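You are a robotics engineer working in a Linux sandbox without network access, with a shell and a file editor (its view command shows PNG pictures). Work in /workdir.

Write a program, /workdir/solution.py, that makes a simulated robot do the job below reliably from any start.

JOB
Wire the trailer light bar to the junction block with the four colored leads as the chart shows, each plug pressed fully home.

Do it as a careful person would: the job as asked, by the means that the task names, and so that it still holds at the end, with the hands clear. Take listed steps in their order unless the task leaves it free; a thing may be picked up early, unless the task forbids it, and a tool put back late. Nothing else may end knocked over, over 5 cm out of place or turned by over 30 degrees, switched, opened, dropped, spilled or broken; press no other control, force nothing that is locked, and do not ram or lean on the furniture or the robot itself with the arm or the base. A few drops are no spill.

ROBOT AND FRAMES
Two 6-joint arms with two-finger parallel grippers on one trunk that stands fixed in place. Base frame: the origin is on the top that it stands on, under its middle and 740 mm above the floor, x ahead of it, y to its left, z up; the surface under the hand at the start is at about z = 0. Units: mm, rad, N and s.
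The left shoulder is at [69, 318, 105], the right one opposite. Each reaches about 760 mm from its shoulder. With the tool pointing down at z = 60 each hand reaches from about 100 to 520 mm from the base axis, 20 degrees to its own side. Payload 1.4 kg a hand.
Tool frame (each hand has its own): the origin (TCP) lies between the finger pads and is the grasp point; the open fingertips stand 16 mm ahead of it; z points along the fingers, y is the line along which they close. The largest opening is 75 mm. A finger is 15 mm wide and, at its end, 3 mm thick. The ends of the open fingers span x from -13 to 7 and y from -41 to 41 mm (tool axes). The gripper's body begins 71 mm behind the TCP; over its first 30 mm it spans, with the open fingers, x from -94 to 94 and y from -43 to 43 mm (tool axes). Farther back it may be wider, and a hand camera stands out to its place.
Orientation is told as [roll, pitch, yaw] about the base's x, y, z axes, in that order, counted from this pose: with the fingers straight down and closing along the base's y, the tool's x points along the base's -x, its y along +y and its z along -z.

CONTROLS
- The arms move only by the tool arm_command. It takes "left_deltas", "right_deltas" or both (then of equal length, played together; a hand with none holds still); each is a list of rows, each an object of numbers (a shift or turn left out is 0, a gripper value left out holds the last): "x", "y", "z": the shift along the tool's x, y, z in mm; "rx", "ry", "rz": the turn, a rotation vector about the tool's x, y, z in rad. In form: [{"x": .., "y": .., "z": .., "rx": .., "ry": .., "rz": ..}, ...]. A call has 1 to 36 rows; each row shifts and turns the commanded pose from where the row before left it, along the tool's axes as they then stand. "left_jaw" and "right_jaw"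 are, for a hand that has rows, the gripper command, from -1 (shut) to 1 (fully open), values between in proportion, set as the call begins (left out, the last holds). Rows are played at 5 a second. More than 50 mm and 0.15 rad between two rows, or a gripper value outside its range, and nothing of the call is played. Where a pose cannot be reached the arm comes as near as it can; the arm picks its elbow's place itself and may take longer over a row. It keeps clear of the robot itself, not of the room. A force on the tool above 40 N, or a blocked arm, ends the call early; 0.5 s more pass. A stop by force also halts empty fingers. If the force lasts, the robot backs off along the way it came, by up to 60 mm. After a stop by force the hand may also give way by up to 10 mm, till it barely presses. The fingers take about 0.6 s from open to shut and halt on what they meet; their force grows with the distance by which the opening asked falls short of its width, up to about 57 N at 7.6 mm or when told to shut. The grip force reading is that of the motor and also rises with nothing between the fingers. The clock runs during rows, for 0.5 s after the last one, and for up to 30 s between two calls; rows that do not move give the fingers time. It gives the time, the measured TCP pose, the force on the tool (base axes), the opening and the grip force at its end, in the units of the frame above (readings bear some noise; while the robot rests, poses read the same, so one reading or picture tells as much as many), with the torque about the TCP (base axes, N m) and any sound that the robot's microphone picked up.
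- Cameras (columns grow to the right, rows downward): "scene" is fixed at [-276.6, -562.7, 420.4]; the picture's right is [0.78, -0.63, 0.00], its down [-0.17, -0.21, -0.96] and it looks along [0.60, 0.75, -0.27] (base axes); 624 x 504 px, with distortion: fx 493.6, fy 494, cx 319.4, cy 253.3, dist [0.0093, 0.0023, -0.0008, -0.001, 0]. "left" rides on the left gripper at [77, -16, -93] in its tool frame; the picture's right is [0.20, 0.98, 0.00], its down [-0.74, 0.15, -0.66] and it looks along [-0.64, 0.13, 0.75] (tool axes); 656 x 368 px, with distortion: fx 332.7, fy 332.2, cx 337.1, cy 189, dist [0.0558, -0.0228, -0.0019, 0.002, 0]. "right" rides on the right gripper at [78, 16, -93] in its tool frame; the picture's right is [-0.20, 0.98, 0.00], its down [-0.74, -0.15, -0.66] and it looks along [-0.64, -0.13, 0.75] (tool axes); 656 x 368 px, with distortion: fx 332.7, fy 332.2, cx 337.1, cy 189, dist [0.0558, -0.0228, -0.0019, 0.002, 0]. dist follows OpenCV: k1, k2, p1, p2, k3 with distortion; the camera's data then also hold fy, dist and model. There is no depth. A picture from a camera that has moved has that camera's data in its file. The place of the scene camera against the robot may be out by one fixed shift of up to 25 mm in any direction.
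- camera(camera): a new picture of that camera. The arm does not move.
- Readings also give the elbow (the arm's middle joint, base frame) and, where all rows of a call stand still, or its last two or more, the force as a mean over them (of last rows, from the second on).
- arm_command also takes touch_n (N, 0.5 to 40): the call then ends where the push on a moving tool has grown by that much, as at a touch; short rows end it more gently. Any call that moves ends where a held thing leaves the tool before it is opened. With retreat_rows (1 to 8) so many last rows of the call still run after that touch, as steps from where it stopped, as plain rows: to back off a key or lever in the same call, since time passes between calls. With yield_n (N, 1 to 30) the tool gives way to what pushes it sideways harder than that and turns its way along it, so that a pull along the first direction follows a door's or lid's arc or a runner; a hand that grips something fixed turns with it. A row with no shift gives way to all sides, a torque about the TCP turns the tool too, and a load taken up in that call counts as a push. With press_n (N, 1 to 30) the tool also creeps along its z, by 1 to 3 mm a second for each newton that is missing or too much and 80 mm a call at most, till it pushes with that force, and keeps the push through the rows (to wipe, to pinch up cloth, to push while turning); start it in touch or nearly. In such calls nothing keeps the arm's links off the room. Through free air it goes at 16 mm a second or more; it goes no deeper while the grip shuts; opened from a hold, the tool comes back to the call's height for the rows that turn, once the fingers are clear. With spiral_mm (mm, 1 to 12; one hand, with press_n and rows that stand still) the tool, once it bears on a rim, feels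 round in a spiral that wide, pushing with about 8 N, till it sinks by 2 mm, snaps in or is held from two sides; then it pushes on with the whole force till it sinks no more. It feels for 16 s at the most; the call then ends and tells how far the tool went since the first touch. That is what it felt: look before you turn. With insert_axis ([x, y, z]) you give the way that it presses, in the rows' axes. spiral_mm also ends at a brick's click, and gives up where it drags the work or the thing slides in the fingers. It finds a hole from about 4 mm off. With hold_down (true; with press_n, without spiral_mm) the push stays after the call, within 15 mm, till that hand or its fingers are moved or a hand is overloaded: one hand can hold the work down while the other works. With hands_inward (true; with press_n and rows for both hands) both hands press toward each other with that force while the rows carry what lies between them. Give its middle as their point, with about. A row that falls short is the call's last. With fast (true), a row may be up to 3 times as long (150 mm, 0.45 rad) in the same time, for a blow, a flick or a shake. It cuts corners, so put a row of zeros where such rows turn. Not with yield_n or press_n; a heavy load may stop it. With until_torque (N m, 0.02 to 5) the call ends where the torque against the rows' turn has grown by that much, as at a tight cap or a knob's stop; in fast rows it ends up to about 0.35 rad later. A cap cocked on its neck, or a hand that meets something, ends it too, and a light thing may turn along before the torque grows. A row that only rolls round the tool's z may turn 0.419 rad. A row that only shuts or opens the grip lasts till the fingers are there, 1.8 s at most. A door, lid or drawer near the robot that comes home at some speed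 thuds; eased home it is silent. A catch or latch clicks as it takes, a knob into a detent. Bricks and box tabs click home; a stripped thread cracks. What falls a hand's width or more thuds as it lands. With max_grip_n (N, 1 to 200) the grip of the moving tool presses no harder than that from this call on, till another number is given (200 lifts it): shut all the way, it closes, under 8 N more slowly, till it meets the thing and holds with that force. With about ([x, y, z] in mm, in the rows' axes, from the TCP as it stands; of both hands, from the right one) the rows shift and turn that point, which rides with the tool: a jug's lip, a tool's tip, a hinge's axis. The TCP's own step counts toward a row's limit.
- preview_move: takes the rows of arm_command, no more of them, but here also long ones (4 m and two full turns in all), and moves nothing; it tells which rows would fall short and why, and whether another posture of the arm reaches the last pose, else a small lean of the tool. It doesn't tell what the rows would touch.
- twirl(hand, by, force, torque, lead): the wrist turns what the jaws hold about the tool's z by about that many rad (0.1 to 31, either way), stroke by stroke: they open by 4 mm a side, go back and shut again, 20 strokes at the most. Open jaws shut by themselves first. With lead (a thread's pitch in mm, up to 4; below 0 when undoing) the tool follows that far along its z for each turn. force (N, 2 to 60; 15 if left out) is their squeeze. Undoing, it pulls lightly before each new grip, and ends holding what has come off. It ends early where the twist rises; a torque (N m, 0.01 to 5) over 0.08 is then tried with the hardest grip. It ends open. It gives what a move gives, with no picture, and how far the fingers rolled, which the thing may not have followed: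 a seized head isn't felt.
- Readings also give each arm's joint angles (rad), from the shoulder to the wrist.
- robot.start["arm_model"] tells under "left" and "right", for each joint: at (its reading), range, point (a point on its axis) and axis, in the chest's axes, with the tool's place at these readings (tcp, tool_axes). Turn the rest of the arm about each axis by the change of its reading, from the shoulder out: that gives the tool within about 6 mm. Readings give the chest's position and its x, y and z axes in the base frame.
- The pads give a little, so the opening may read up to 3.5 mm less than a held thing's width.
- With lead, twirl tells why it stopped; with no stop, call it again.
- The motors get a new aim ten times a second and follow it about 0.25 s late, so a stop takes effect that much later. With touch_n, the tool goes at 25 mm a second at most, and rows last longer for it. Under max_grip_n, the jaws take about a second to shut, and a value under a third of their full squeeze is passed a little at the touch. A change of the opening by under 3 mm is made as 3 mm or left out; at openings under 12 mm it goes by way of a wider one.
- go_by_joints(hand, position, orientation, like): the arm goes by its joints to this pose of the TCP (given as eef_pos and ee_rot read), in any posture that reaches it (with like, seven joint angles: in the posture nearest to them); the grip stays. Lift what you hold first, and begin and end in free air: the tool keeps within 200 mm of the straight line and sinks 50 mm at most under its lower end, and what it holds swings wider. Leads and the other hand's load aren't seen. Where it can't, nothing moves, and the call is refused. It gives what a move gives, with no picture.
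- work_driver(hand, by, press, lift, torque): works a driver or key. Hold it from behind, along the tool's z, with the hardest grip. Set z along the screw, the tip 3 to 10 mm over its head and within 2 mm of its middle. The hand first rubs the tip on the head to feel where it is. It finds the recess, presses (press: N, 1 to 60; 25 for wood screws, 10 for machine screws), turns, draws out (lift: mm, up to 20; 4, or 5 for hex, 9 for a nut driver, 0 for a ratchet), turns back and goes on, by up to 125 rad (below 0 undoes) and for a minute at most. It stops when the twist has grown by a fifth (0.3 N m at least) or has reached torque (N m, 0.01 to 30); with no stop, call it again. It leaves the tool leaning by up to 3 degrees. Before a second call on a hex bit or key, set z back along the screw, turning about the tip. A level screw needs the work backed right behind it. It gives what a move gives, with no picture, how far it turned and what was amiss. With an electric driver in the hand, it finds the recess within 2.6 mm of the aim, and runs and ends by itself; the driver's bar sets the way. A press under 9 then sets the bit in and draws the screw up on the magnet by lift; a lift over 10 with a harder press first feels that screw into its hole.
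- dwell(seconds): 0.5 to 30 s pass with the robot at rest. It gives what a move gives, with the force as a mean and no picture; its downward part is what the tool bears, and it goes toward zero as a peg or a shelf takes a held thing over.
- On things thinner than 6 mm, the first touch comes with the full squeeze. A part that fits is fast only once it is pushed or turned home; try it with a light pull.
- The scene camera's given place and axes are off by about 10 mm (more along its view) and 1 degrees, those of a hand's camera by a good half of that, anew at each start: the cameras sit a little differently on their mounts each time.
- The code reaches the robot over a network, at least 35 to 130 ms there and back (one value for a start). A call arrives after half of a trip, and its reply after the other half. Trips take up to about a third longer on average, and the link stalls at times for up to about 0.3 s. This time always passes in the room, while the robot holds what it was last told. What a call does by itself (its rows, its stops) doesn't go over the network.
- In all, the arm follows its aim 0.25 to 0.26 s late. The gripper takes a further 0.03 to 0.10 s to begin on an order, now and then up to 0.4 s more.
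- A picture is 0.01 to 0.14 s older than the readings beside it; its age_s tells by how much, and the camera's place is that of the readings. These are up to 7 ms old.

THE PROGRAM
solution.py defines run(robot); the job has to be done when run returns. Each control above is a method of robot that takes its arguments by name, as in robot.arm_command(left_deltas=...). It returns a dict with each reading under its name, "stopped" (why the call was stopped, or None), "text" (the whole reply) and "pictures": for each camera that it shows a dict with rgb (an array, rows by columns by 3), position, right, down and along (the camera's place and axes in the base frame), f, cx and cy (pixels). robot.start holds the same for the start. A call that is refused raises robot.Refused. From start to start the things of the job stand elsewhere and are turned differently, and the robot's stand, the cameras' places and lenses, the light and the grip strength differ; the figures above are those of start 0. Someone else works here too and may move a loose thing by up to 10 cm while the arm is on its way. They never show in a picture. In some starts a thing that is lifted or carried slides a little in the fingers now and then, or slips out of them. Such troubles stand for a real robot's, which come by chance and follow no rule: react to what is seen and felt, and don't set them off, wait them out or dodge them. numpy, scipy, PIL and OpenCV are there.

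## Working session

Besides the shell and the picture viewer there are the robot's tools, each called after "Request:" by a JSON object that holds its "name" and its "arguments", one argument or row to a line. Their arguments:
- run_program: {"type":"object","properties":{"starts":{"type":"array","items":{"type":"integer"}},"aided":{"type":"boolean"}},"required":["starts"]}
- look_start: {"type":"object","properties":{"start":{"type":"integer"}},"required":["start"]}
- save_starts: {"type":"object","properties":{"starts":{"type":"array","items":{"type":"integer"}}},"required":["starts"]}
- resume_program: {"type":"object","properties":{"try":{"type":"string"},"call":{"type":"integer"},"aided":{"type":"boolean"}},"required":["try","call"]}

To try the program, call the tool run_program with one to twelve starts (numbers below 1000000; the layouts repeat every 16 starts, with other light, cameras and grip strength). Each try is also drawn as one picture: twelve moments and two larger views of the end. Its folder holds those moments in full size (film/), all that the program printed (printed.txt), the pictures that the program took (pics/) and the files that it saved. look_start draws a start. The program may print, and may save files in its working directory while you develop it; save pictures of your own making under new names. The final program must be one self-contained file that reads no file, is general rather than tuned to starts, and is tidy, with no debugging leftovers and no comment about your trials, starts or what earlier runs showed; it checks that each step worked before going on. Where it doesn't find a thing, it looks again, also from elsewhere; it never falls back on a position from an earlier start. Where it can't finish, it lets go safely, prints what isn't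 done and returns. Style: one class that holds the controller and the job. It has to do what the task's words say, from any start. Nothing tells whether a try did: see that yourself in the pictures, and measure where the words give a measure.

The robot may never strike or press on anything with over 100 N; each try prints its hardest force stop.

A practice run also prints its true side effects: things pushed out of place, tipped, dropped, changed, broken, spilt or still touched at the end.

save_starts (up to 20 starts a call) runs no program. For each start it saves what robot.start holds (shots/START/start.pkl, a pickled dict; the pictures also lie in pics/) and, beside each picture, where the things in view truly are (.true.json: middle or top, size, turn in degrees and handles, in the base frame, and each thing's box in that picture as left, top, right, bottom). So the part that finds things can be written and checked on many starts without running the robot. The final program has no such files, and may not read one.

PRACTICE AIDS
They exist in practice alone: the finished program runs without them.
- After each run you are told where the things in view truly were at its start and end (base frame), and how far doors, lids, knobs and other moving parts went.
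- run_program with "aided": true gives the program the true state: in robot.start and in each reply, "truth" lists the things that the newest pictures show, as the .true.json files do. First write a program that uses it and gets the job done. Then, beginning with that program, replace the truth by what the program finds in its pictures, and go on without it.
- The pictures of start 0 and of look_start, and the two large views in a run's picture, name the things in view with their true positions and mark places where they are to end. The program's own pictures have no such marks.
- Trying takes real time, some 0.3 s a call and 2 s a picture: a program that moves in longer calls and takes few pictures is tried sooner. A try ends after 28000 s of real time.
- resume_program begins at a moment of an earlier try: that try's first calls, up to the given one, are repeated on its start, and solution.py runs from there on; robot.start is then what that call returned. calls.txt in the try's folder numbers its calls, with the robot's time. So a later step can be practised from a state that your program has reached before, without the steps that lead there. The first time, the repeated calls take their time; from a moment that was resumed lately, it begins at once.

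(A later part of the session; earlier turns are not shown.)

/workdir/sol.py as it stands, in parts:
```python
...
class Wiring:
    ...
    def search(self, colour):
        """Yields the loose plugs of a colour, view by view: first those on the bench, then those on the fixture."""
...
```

View /workdir/tmp/m1.png

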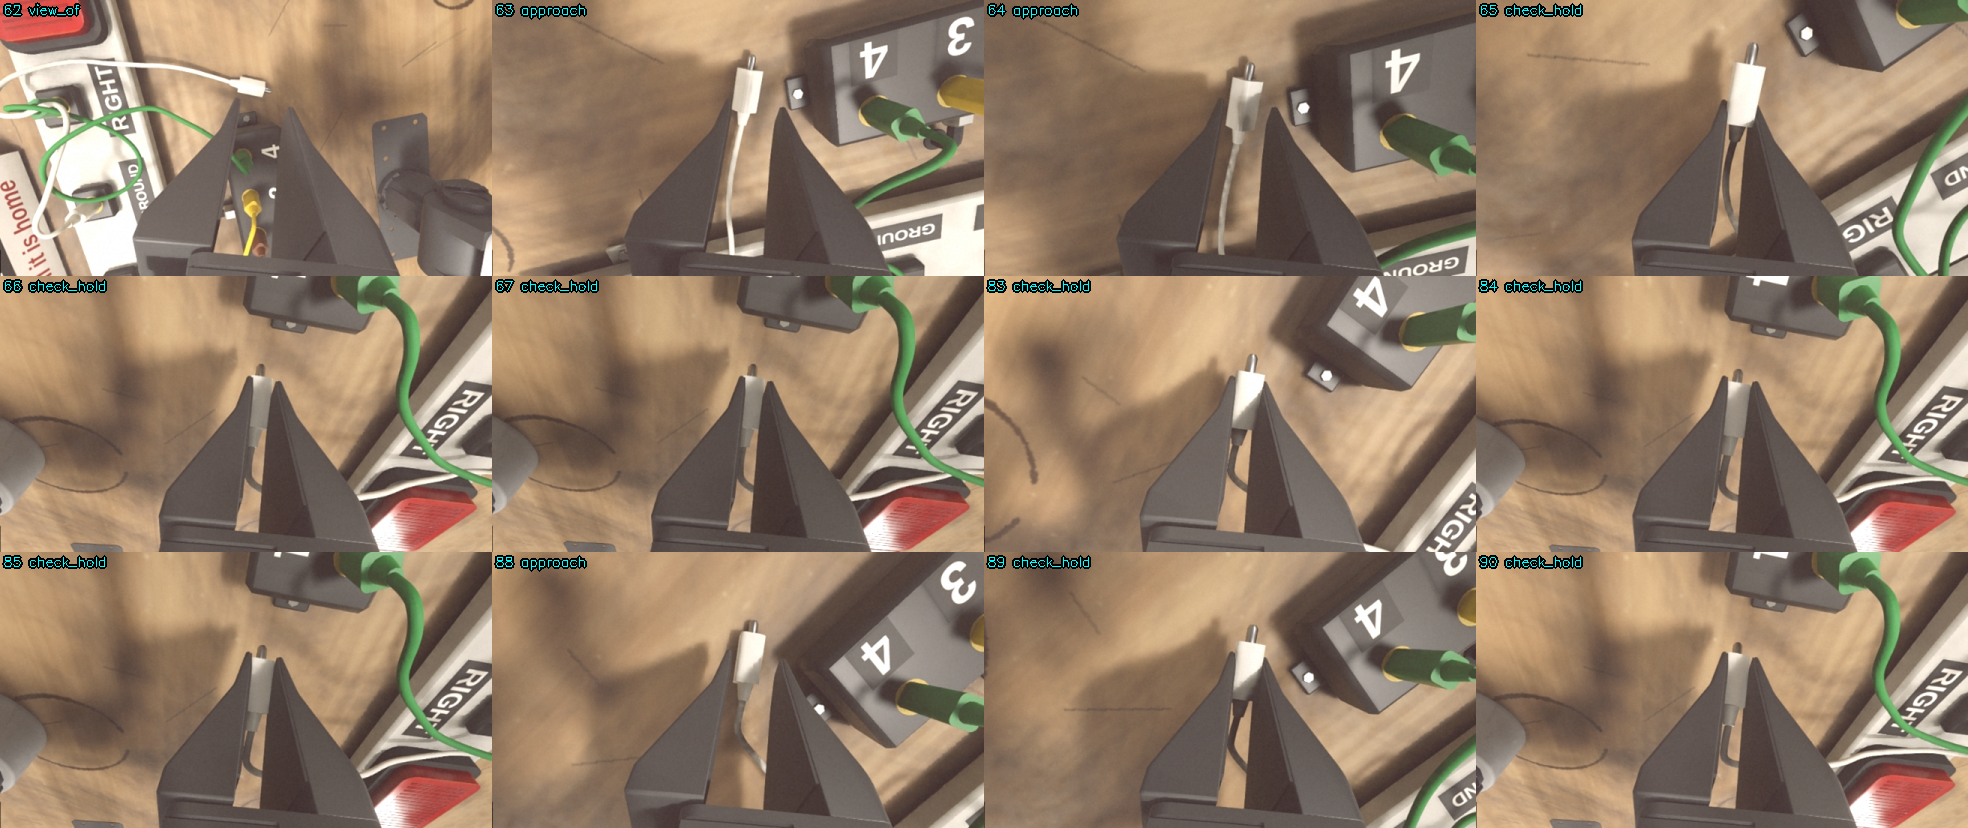

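View /workdir/tmp/m.png

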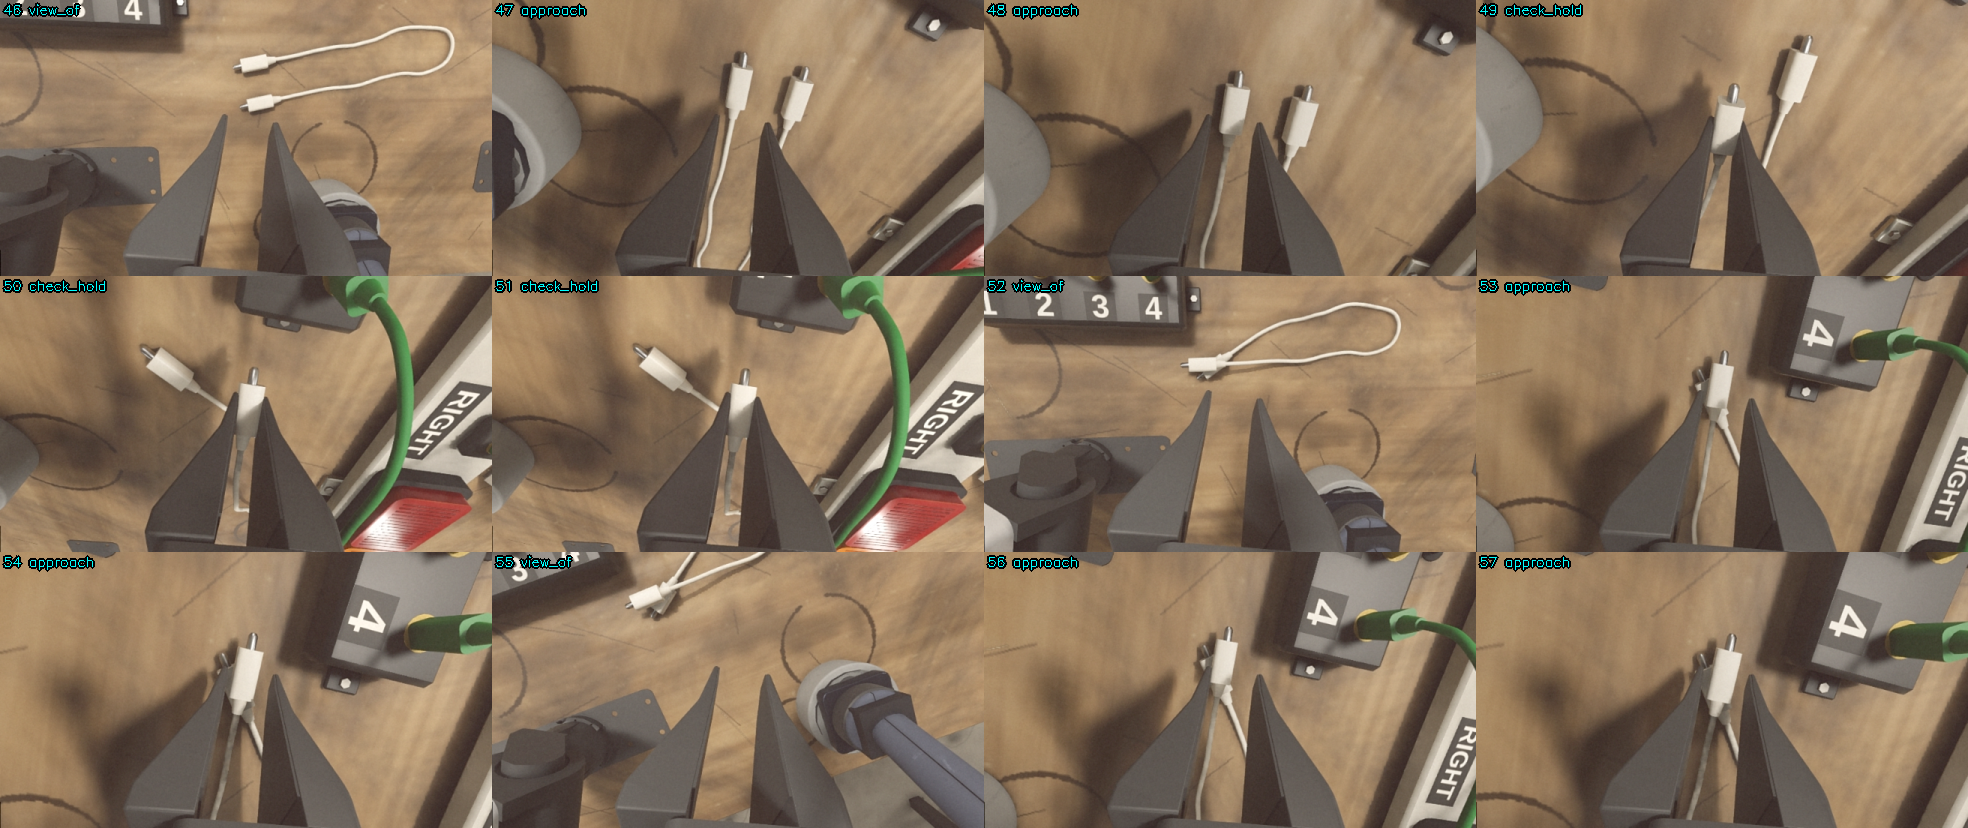

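```bash
cd /workdir; cat > pv.py <<'EOF'
import sys,glob,re
for s in sys.argv[1:]:
    run=sorted(glob.glob('runs/*_start'+s))[-1] if s.isdigit() else s; L=open(run+'/log.txt').read().split('\n'); last=o=''; sq=' '
    def f(h):
        m=re.search(r'HOLD (\d+) \[(.*?)\] (\S+) edge (\S+) c \[(.*?)\] tilt (\d+) truth \[(.*?)\] (\S+)',h)
        if not m: return h[:20]
        c=m[5].split(); t=m[7].split(); return f'v{m[1]} a{m[3]} c({float(c[0]):.0f},{float(c[2]):.0f}) true({float(t[0]):.0f},{float(t[2]):.0f}){int(m[8])-int(m[6]):+d}'
    for i,l in enumerate(L):
        if l.startswith('PICK'): sq=' '; second=False
        if l.startswith('SQUARED'): sq='s'
        if l.startswith('  HOLD'): last=l
        m=re.search(r' o (\S+) (\S+)',l)
        if m: o=m[1]
        if l.startswith('SNAP') and 'stand_up' in l and not second:
            second=True
            j=next((k for k in range(i,len(L)) if L[k].startswith(('  HOLD','TROUBLE'))),i); res=L[j]
            pv=next((m for m in L[i:j] if re.search(r'\. 1\d stand_up',m)),'')
            y=re.search(r'p \[\s*(\S+)\s+(\S+)\s+(\S+?)\s*\]',pv); row=re.search(r'row (\d+)',pv); F=re.search(r'F (\[.*?\])',pv); o2=re.search(r' o (\S+)',L[j-2])
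            print(s[-2:],'#'+l.split()[1],l.split()[-1][2:4],sq,o,f(last),'->',(('+' if float(y[2])>260 else '-')+y[1]) if y else '?',f(res)+' o'+o2[1]+' '+F[1] if 'HOLD' in res else 'SLIP '+(row[1] if row else '?'))
EOF
python pv.py 16 17 18 19 20 21 22 23
```

```text
16 #1 ye   13.5 v10 a57 c(1,12) true(0,14)+4 -> +216.9 v11 a23 c(-7,14) true(-6,15)+1 o12.9 [-0.5, 7.6, 1.7]
16 #4 ye s 13.5 v16 a81 c(4,14) true(5,12)-1 -> +216.4 v17 a20 c(-7,18) true(-6,18)+1 o12.9 [-0.1, 6.2, 4.7]
16 #7 br   13.5 v22 a55 c(1,13) true(2,16)+6 -> +217.1 v23 a21 c(-7,16) true(-6,17)+2 o12.9 [-1.4, 6.7, 1.9]
16 #10 br s 13.5 v28 a60 c(4,15) true(3,17)+3 -> +217.5 v29 a20 c(-6,18) true(-6,20)+2 o12.9 [-1.3, 6.6, 5.4]
16 #13 gr   13.5 v34 a56 c(2,13) true(1,16)+6 -> -217.2 v35 a22 c(-7,15) true(-6,17)+1 o12.9 [-0.2, -6.6, 3.6]
16 #16 gr   13.5 v40 a54 c(4,14) true(6,17)+7 -> -216.6 v41 a23 c(-7,16) true(-7,19)+2 o12.9 [-1.1, -4.7, 4.7]
16 #19 wh   13.5 v46 a60 c(1,12) true(-2,15)+1 -> -216.3 v47 a25 c(-8,14) true(-8,16)+2 o12.9 [0.6, -7.2, 2.9]
16 #24 wh   13.5 v53 a80 c(8,14) true(6,14)-2 -> -218.6 v54 a35 c(-9,17) true(-9,19)+10 o12.5 [-0.4, -6.1, 5.0]
16 #29 wh s 13.5 v65 a62 c(12,13) true(10,14)+7 -> -217.2 v66 a36 c(-11,16) true(-11,18)+4 o12.0 [0.3, -6.0, 3.9]
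16 #33 wh   13.9 v73 a57 c(-2,10) true(-6,11)+2 -> -215.7 v74 a38 c(-12,14) true(-11,16)+3 o12.9 [-0.8, -5.0, 2.3]
16 #38 wh   13.5 v83 a58 c(-3,9) true(-5,12)+2 -> -216. v84 a39 c(-13,13) true(-11,12)+5 o12.9 [-0.4, -6.6, 1.4]
16 #42 wh   13.5 v89 a57 c(-1,11) true(-4,12)+0 -> -215.3 v90 a34 c(-11,14) true(-10,15)+3 o12.9 [0.0, -6.8, 2.8]
17 #1 ye   13.6 v10 a48 c(2,10) true(1,14)+13 -> +252.8 v11 a28 c(-9,15) true(-9,14)+2 o13.1 [-0.8, 7.3, 3.6]
17 #4 ye   13.8 v16 a78 c(3,13) true(4,12)+1 -> +252. v17 a21 c(-7,17) true(-6,16)+1 o13.1 [-0.3, 7.9, 6.0]
17 #7 br   13.6 v22 a61 c(-1,13) true(1,14)+0 -> +253. v23 a27 c(-9,15) true(-9,14)+2 o13.1 [-0.6, 6.7, 3.5]
17 #14 gr s 13.8 v37 a70 c(-1,16) true(-2,23)-8 -> -253.6 v38 a26 c(-9,19) true(-8,21)+2 o12.9 [0.0, -5.2, 5.3]
17 #17 gr s 13.6 v43 a87 c(8,11) true(11,11)+3 -> -253.8 v44 a26 c(-9,18) true(-8,18)+1 o13.1 [-0.1, -7.7, 5.3]
17 #20 wh   13.6 v49 a79 c(4,12) true(4,15)-1 -> -256.1 v50 a47 c(-4,12) true(-2,15)+14 o13.1 [-0.4, -7.3, 1.6]
17 #29 wh   13.8 v76 a61 c(6,3) true(10,3)+9 -> -252.7 v77 a29 c(-10,4) true(-5,-1)-5 o13.1 [0.4, -4.7, 2.3]
17 #33 wh   13.6 v82 a48 c(2,8) true(0,13)+7 -> -295.4 v83 a22 c(-8,15) true(-6,13)+0 o13.1 [-1.6, -7.2, 3.1]
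17 #38 ye   13.8 v99 a75 c(2,4) true(6,7)+0 -> -254.9 v100 a64 c(-4,13) true(-1,13)+2 o13.1 [-0.3, -7.2, 2.0]
17 #42 ye   13.6 v105 a83 c(2,12) true(5,10)+5 -> -254.5 v106 a59 c(-7,15) true(-5,14)+3 o13.1 [-0.6, -6.3, 1.8]
17 #46 ye   13.6 v111 a76 c(0,12) true(3,11)+5 -> -254.6 v112 a59 c(-9,16) true(-3,13)+8 o13.1 [0.0, -6.6, 0.9]
17 #50 ye   13.6 v117 a75 c(-0,12) true(2,10)+5 -> -255.9 v118 a67 c(-0,11) true(1,11)+5 o13.1 [-0.2, -6.2, 0.5]
17 #58 wh s 13.8 v134 a93 c(6,16) true(5,19)-3 -> -255.3 SLIP 15
17 #64 ye s 13.3 v182 a63 c(-6,15) true(-7,18)-1 -> -253.4 v183 a41 c(-15,9) true(-14,11)+14 o13.1 [-0.7, -8.1, 5.7]
17 #68 ye   13.6 v188 a77 c(-0,11) true(2,11)+3 -> -256.6 v189 a46 c(-5,9) true(-1,10)+38 o13.1 [0.6, -6.8, 1.4]
17 #72 ye s 13.8 v194 a100 c(0,16) true(10,17)-9 -> -259. v195 a93 c(-8,12) true(5,11)+24 o13.1 [0.8, -6.7, -0.8]
17 #76 ye s 13.6 v200 a64 c(-6,11) true(-2,11)+1 -> -255.4 v201 a50 c(-10,9) true(-5,9)+24 o13.1 [-0.7, -7.6, 1.9]
17 #82 br   13.3 v212 a83 c(5,15) true(12,14)-4 -> -256.4 v213 a75 c(-7,18) true(-1,12)+26 o13.1 [0.0, -6.8, 0.0]
17 #87 gr   13.6 v221 a71 c(3,14) true(2,16)-1 -> -255.3 v222 a42 c(-10,12) true(-8,11)+16 o13.1 [0.1, -6.6, 2.1]
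17 #91 gr s 13.6 v227 a79 c(4,12) true(5,12)+1 -> -255.9 v228 a60 c(-4,14) true(-2,14)-2 o13.1 [-0.7, -7.6, 3.0]
17 #95 gr s 13.6 v233 a80 c(4,12) true(5,12)+0 -> -256.2 v234 a60 c(-5,15) true(-3,13)-3 o13.1 [0.5, -6.0, 2.8]
17 #99 gr   14.0 v239 a77 c(3,12) true(5,12)+0 -> -255.7 v240 a60 c(-4,13) true(-0,12)+0 o13.1 [-0.4, -7.8, 2.1]
17 #105 wh   13.8 v262 a90 c(8,12) true(9,11)+1 -> -255.6 SLIP 15
18 #1 ye   13.5 v10 a88 c(1,11) true(4,11)+3 -> +274.8 v11 a34 c(-11,13) true(-10,12)+1 o13.0 [-1.9, 7.0, 3.9]
18 #4 ye s 13.7 v16 a81 c(2,13) true(3,12)-2 -> +273.5 v17 a24 c(-8,18) true(-7,18)+0 o13.0 [0.3, 5.7, 2.5]
18 #7 br   13.5 v22 a64 c(-2,15) true(1,15)-3 -> +273.7 v23 a24 c(-8,16) true(-7,15)+1 o13.0 [-1.2, 5.2, 3.7]
18 #10 br   13.5 v28 a82 c(5,15) true(6,14)-4 -> -232.1 SLIP 15
18 #15 gr   13.5 v43 a79 c(5,12) true(6,14)-1 -> -232.8 v44 a25 c(-9,18) true(-8,19)+2 o13.0 [-1.6, -4.0, 4.3]
18 #18 gr   13.5 v49 a64 c(2,17) true(2,17)-3 -> -232.4 v50 a20 c(-7,19) true(-6,20)+1 o13.0 [0.0, -7.8, 5.6]
18 #21 wh   13.5 v55 a69 c(-2,15) true(0,16)-8 -> -234.3 v56 a22 c(-8,15) true(-7,17)+2 o13.0 [-1.5, -4.8, 2.9]
18 #24 wh   13.5 v63 a82 c(6,6) true(12,4)-14 -> -234.6 v64 a21 c(-8,14) true(-6,13)+0 o13.1 [-0.4, -4.9, 3.2]
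19 #1 ye   13.5 v10 a82 c(2,12) true(4,12)-4 -> +223.8 v11 a24 c(-8,15) true(-6,15)+1 o13.0 [-1.6, 5.2, 2.0]
19 #4 ye s 13.5 v16 a82 c(4,15) true(6,13)-2 -> +222.5 v17 a21 c(-7,18) true(-6,20)+1 o12.9 [-1.2, 5.3, 6.6]
19 #7 br   13.5 v22 a63 c(1,14) true(1,16)-1 -> +224.1 v23 a22 c(-7,16) true(-6,17)+1 o13.0 [-0.2, 5.4, 2.2]
19 #10 br   13.5 v28 a63 c(1,14) true(0,14)-3 -> +224.2 v29 a28 c(-9,18) true(-8,18)+2 o12.9 [-0.2, 5.4, 2.0]
19 #13 gr   13.5 v34 a77 c(5,13) true(7,14)+1 -> -225. v35 a27 c(-9,18) true(-8,20)+1 o12.9 [-1.3, -4.6, 3.7]
19 #16 gr   13.7 v40 a74 c(8,6) true(11,7)-3 -> -224.9 v41 a18 c(-6,14) true(-4,14)+1 o13.0 [-1.2, -5.4, 1.1]
19 #28 wh   13.5 v58 a63 c(2,13) true(2,17)+6 -> -224.7 v59 a27 c(-9,17) true(-7,18)+2 o13.0 [-1.0, -5.2, 2.0]
19 #32 wh s 13.4 v67 a64 c(-4,13) true(-6,17)-2 -> -224. v68 a31 c(-10,16) true(-9,18)+4 o12.7 [-1.3, -5.6, 2.1]
20 #1 ye   13.4 v10 a50 c(1,10) true(1,15)+10 -> +221.9 v11 a29 c(-9,15) true(-7,15)+2 o13.0 [-0.2, 7.8, 2.3]
20 #8 br   13.4 v56 a66 c(1,15) true(2,16)-6 -> +221.6 v57 a22 c(-7,17) true(-6,17)+1 o13.0 [-2.1, 7.9, 2.2]
20 #14 br   13.4 v69 a84 c(3,13) true(5,12)-5 -> -224.6 SLIP 15
20 #16 br s 13.7 v75 a80 c(5,13) true(4,13)-1 -> -228.1 SLIP 15
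20 #18 gr   13.4 v79 a52 c(3,12) true(2,17)+9 -> -221.9 v80 a24 c(-8,17) true(-7,19)+1 o13.0 [-1.1, -6.6, 3.4]
20 #28 wh   13.4 v136 a50 c(0,10) true(-1,15)+11 -> -222. v137 a32 c(-10,14) true(-10,15)+2 o13.0 [-0.3, -6.4, 1.2]
20 #34 wh s 13.2 v152 a81 c(5,10) true(8,17)+9 -> -221.2 SLIP 15
20 #36 wh   13.7 v158 a66 c(-2,14) true(-3,14)-6 -> -221.4 v159 a36 c(-11,16) true(-10,17)+3 o12.5 [-0.4, -5.8, 0.9]
20 #48 br   13.4 v217 a73 c(4,17) true(3,16)-1 -> -224.1 SLIP 15
20 #54 wh   13.4 v260 a69 c(2,15) true(3,14)+6 -> -221.4 v261 a34 c(-11,16) true(-11,18)+3 o12.7 [-0.7, -8.2, 3.7]
21 #1 ye s 13.9 v10 a73 c(1,17) true(1,21)-11 -> +236.2 SLIP 15
21 #3 ye s 13.5 v14 a103 c(8,17) true(10,18)-12 -> +236.9 v15 a38 c(-10,12) true(-10,14)+45 o12.9 [0.6, 7.1, 3.0]
21 #9 ye s 13.5 v22 a85 c(4,11) true(12,15)+6 -> +233.6 v23 a91 c(0,23) true(4,22)-39 o13.5 [-1.3, 8.5, 4.1]
21 #12 ye s 14.2 v27 a90 c(4,13) true(3,17)+0 -> -237.4 SLIP 13
21 #14 ye   13.5 v33 a64 c(1,13) true(3,13)+6 -> -234.1 v34 a60 c(-8,14) true(-3,13)+8 o12.9 [-1.5, -7.5, 1.8]
21 #18 ye   13.5 v40 a75 c(3,11) true(4,12)-1 -> -233.8 v41 a26 c(-9,16) true(-7,16)+1 o12.9 [-0.9, -6.6, 3.4]
21 #21 br   13.5 v46 a60 c(2,13) true(2,16)+2 -> +233. v47 a27 c(-9,16) true(-8,16)+2 o12.9 [0.5, 6.8, 2.4]
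21 #24 br   13.5 v52 a79 c(2,13) true(4,12)-1 -> -234.5 v53 a29 c(-10,17) true(-9,16)+2 o12.9 [0.2, -7.2, 2.4]
21 #27 gr   13.5 v58 a52 c(2,11) true(1,15)+9 -> -233.9 v59 a31 c(-10,14) true(-9,15)+2 o12.9 [0.8, -7.2, 4.0]
21 #34 wh   13.5 v109 a56 c(1,13) true(1,15)+6 -> -233.1 v110 a27 c(-9,16) true(-9,16)+2 o12.9 [-0.3, -6.5, 1.7]
21 #39 wh   13.5 v119 a92 c(2,11) true(10,9)-12 -> -233.1 v120 a26 c(-8,18) true(-8,20)+1 o12.9 [-0.2, -5.6, 3.0]
21 #43 ye   13.9 v129 a57 c(2,13) true(1,14)+4 -> -237.6 SLIP 15
21 #45 ye s 13.5 v135 a65 c(2,14) true(3,14)+6 -> -236.7 SLIP 15
21 #47 ye s 13.5 v141 a60 c(0,12) true(-0,14)+2 -> -233.4 v142 a36 c(-12,15) true(-10,16)+2 o12.5 [0.1, -5.5, 1.5]
21 #51 ye   13.9 v147 a60 c(2,13) true(2,15)+2 -> -236.5 SLIP 14
21 #58 ye s 13.5 v199 a59 c(0,12) true(-1,13)+3 -> -238.6 SLIP 15
21 #60 ye s 13.5 v205 a61 c(-1,12) true(-1,14)+2 -> -233. v206 a36 c(-12,16) true(-10,16)+2 o12.9 [0.1, -4.2, 0.0]
21 #64 ye s 13.5 v211 a61 c(2,13) true(2,14)+2 -> -238.1 SLIP 15
21 #66 ye s 13.5 v217 a60 c(-1,11) true(-2,13)+2 -> -234. v218 a47 c(-3,12) true(-2,13)+4 o12.9 [-1.3, -6.8, 1.6]
22 #1 ye   13.4 v10 a79 c(2,12) true(3,12)-1 -> +213.3 v11 a35 c(-12,16) true(-10,15)+2 o12.8 [-1.7, 5.6, 2.4]
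22 #4 ye   13.4 v16 a80 c(5,14) true(7,12)-1 -> +213.3 v17 a21 c(-7,18) true(-6,18)+0 o12.8 [-1.4, 6.5, 4.5]
22 #7 br   13.4 v22 a59 c(2,13) true(2,14)+2 -> +213.5 v23 a23 c(-8,17) true(-6,16)+0 o13.1 [-1.4, 6.2, 1.8]
22 #14 gr s 13.4 v52 a52 c(2,13) true(2,18)+9 -> -213.2 v53 a30 c(-10,17) true(-9,20)+3 o12.8 [0.1, -6.7, 3.7]
22 #18 gr   13.4 v61 a77 c(5,13) true(6,14)-1 -> -218.3 SLIP 15
22 #20 gr   13.4 v67 a86 c(5,12) true(8,10)+3 -> -213. v68 a21 c(-7,17) true(-7,18)+1 o13.1 [0.0, -4.9, 2.6]
22 #25 wh   14.1 v79 a80 c(2,8) true(9,12)+10 -> -213.2 v80 a32 c(-10,16) true(-10,18)+4 o12.8 [-1.2, -4.7, 1.5]
22 #28 wh   13.4 v85 a54 c(9,16) true(6,18)+6 -> -213.6 v86 a19 c(-6,19) true(-7,22)+1 o12.8 [-1.2, -6.9, 4.4]
23 #1 ye   13.5 v10 a52 c(1,10) true(-0,14)+10 -> +243.4 v11 a31 c(-10,15) true(-10,14)+0 o13.0 [-0.8, 7.6, 3.0]
23 #4 ye   13.5 v16 a68 c(6,10) true(6,11)+2 -> +243.5 v17 a29 c(-10,18) true(-8,17)+0 o13.0 [-2.1, 6.8, 1.7]
23 #7 br   13.5 v22 a73 c(2,18) true(3,17)-2 -> +244.5 v23 a29 c(-10,20) true(-9,18)+1 o12.7 [1.6, 6.1, 3.8]
23 #10 br   13.5 v29 a55 c(4,10) true(2,14)+6 -> +243.4 v30 a29 c(-10,19) true(-9,18)+2 o12.7 [-0.2, 5.6, 2.4]
23 #13 gr   13.5 v35 a55 c(4,13) true(2,17)+6 -> -245.6 v36 a23 c(-8,18) true(-7,18)+2 o13.0 [-0.9, -5.0, 5.3]
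23 #16 gr   13.5 v41 a91 c(5,10) true(7,10)-1 -> -244.2 v42 a20 c(-7,18) true(-6,17)+1 o13.0 [-0.3, -5.5, 2.6]
23 #19 wh   13.5 v47 a53 c(2,11) true(1,15)+9 -> -245.5 v48 a29 c(-10,17) true(-8,15)+0 o13.0 [0.4, -6.7, 3.6]
23 #22 wh   14.0 v53 a78 c(-8,10) true(-7,11)-1 -> -244.8 v54 a43 c(-13,10) true(-12,9)+7 o13.0 [-0.3, -3.8, 0.7]
23 #26 wh s 13.5 v60 a87 c(3,18) true(6,18)-8 -> -244.4 SLIP 15
23 #32 wh s 13.5 v106 a67 c(3,14) true(4,15)+4 -> -247.1 SLIP 15
23 #38 wh s 14.3 v121 a66 c(-0,12) true(1,12)+5 -> -240.9 SLIP 14
```

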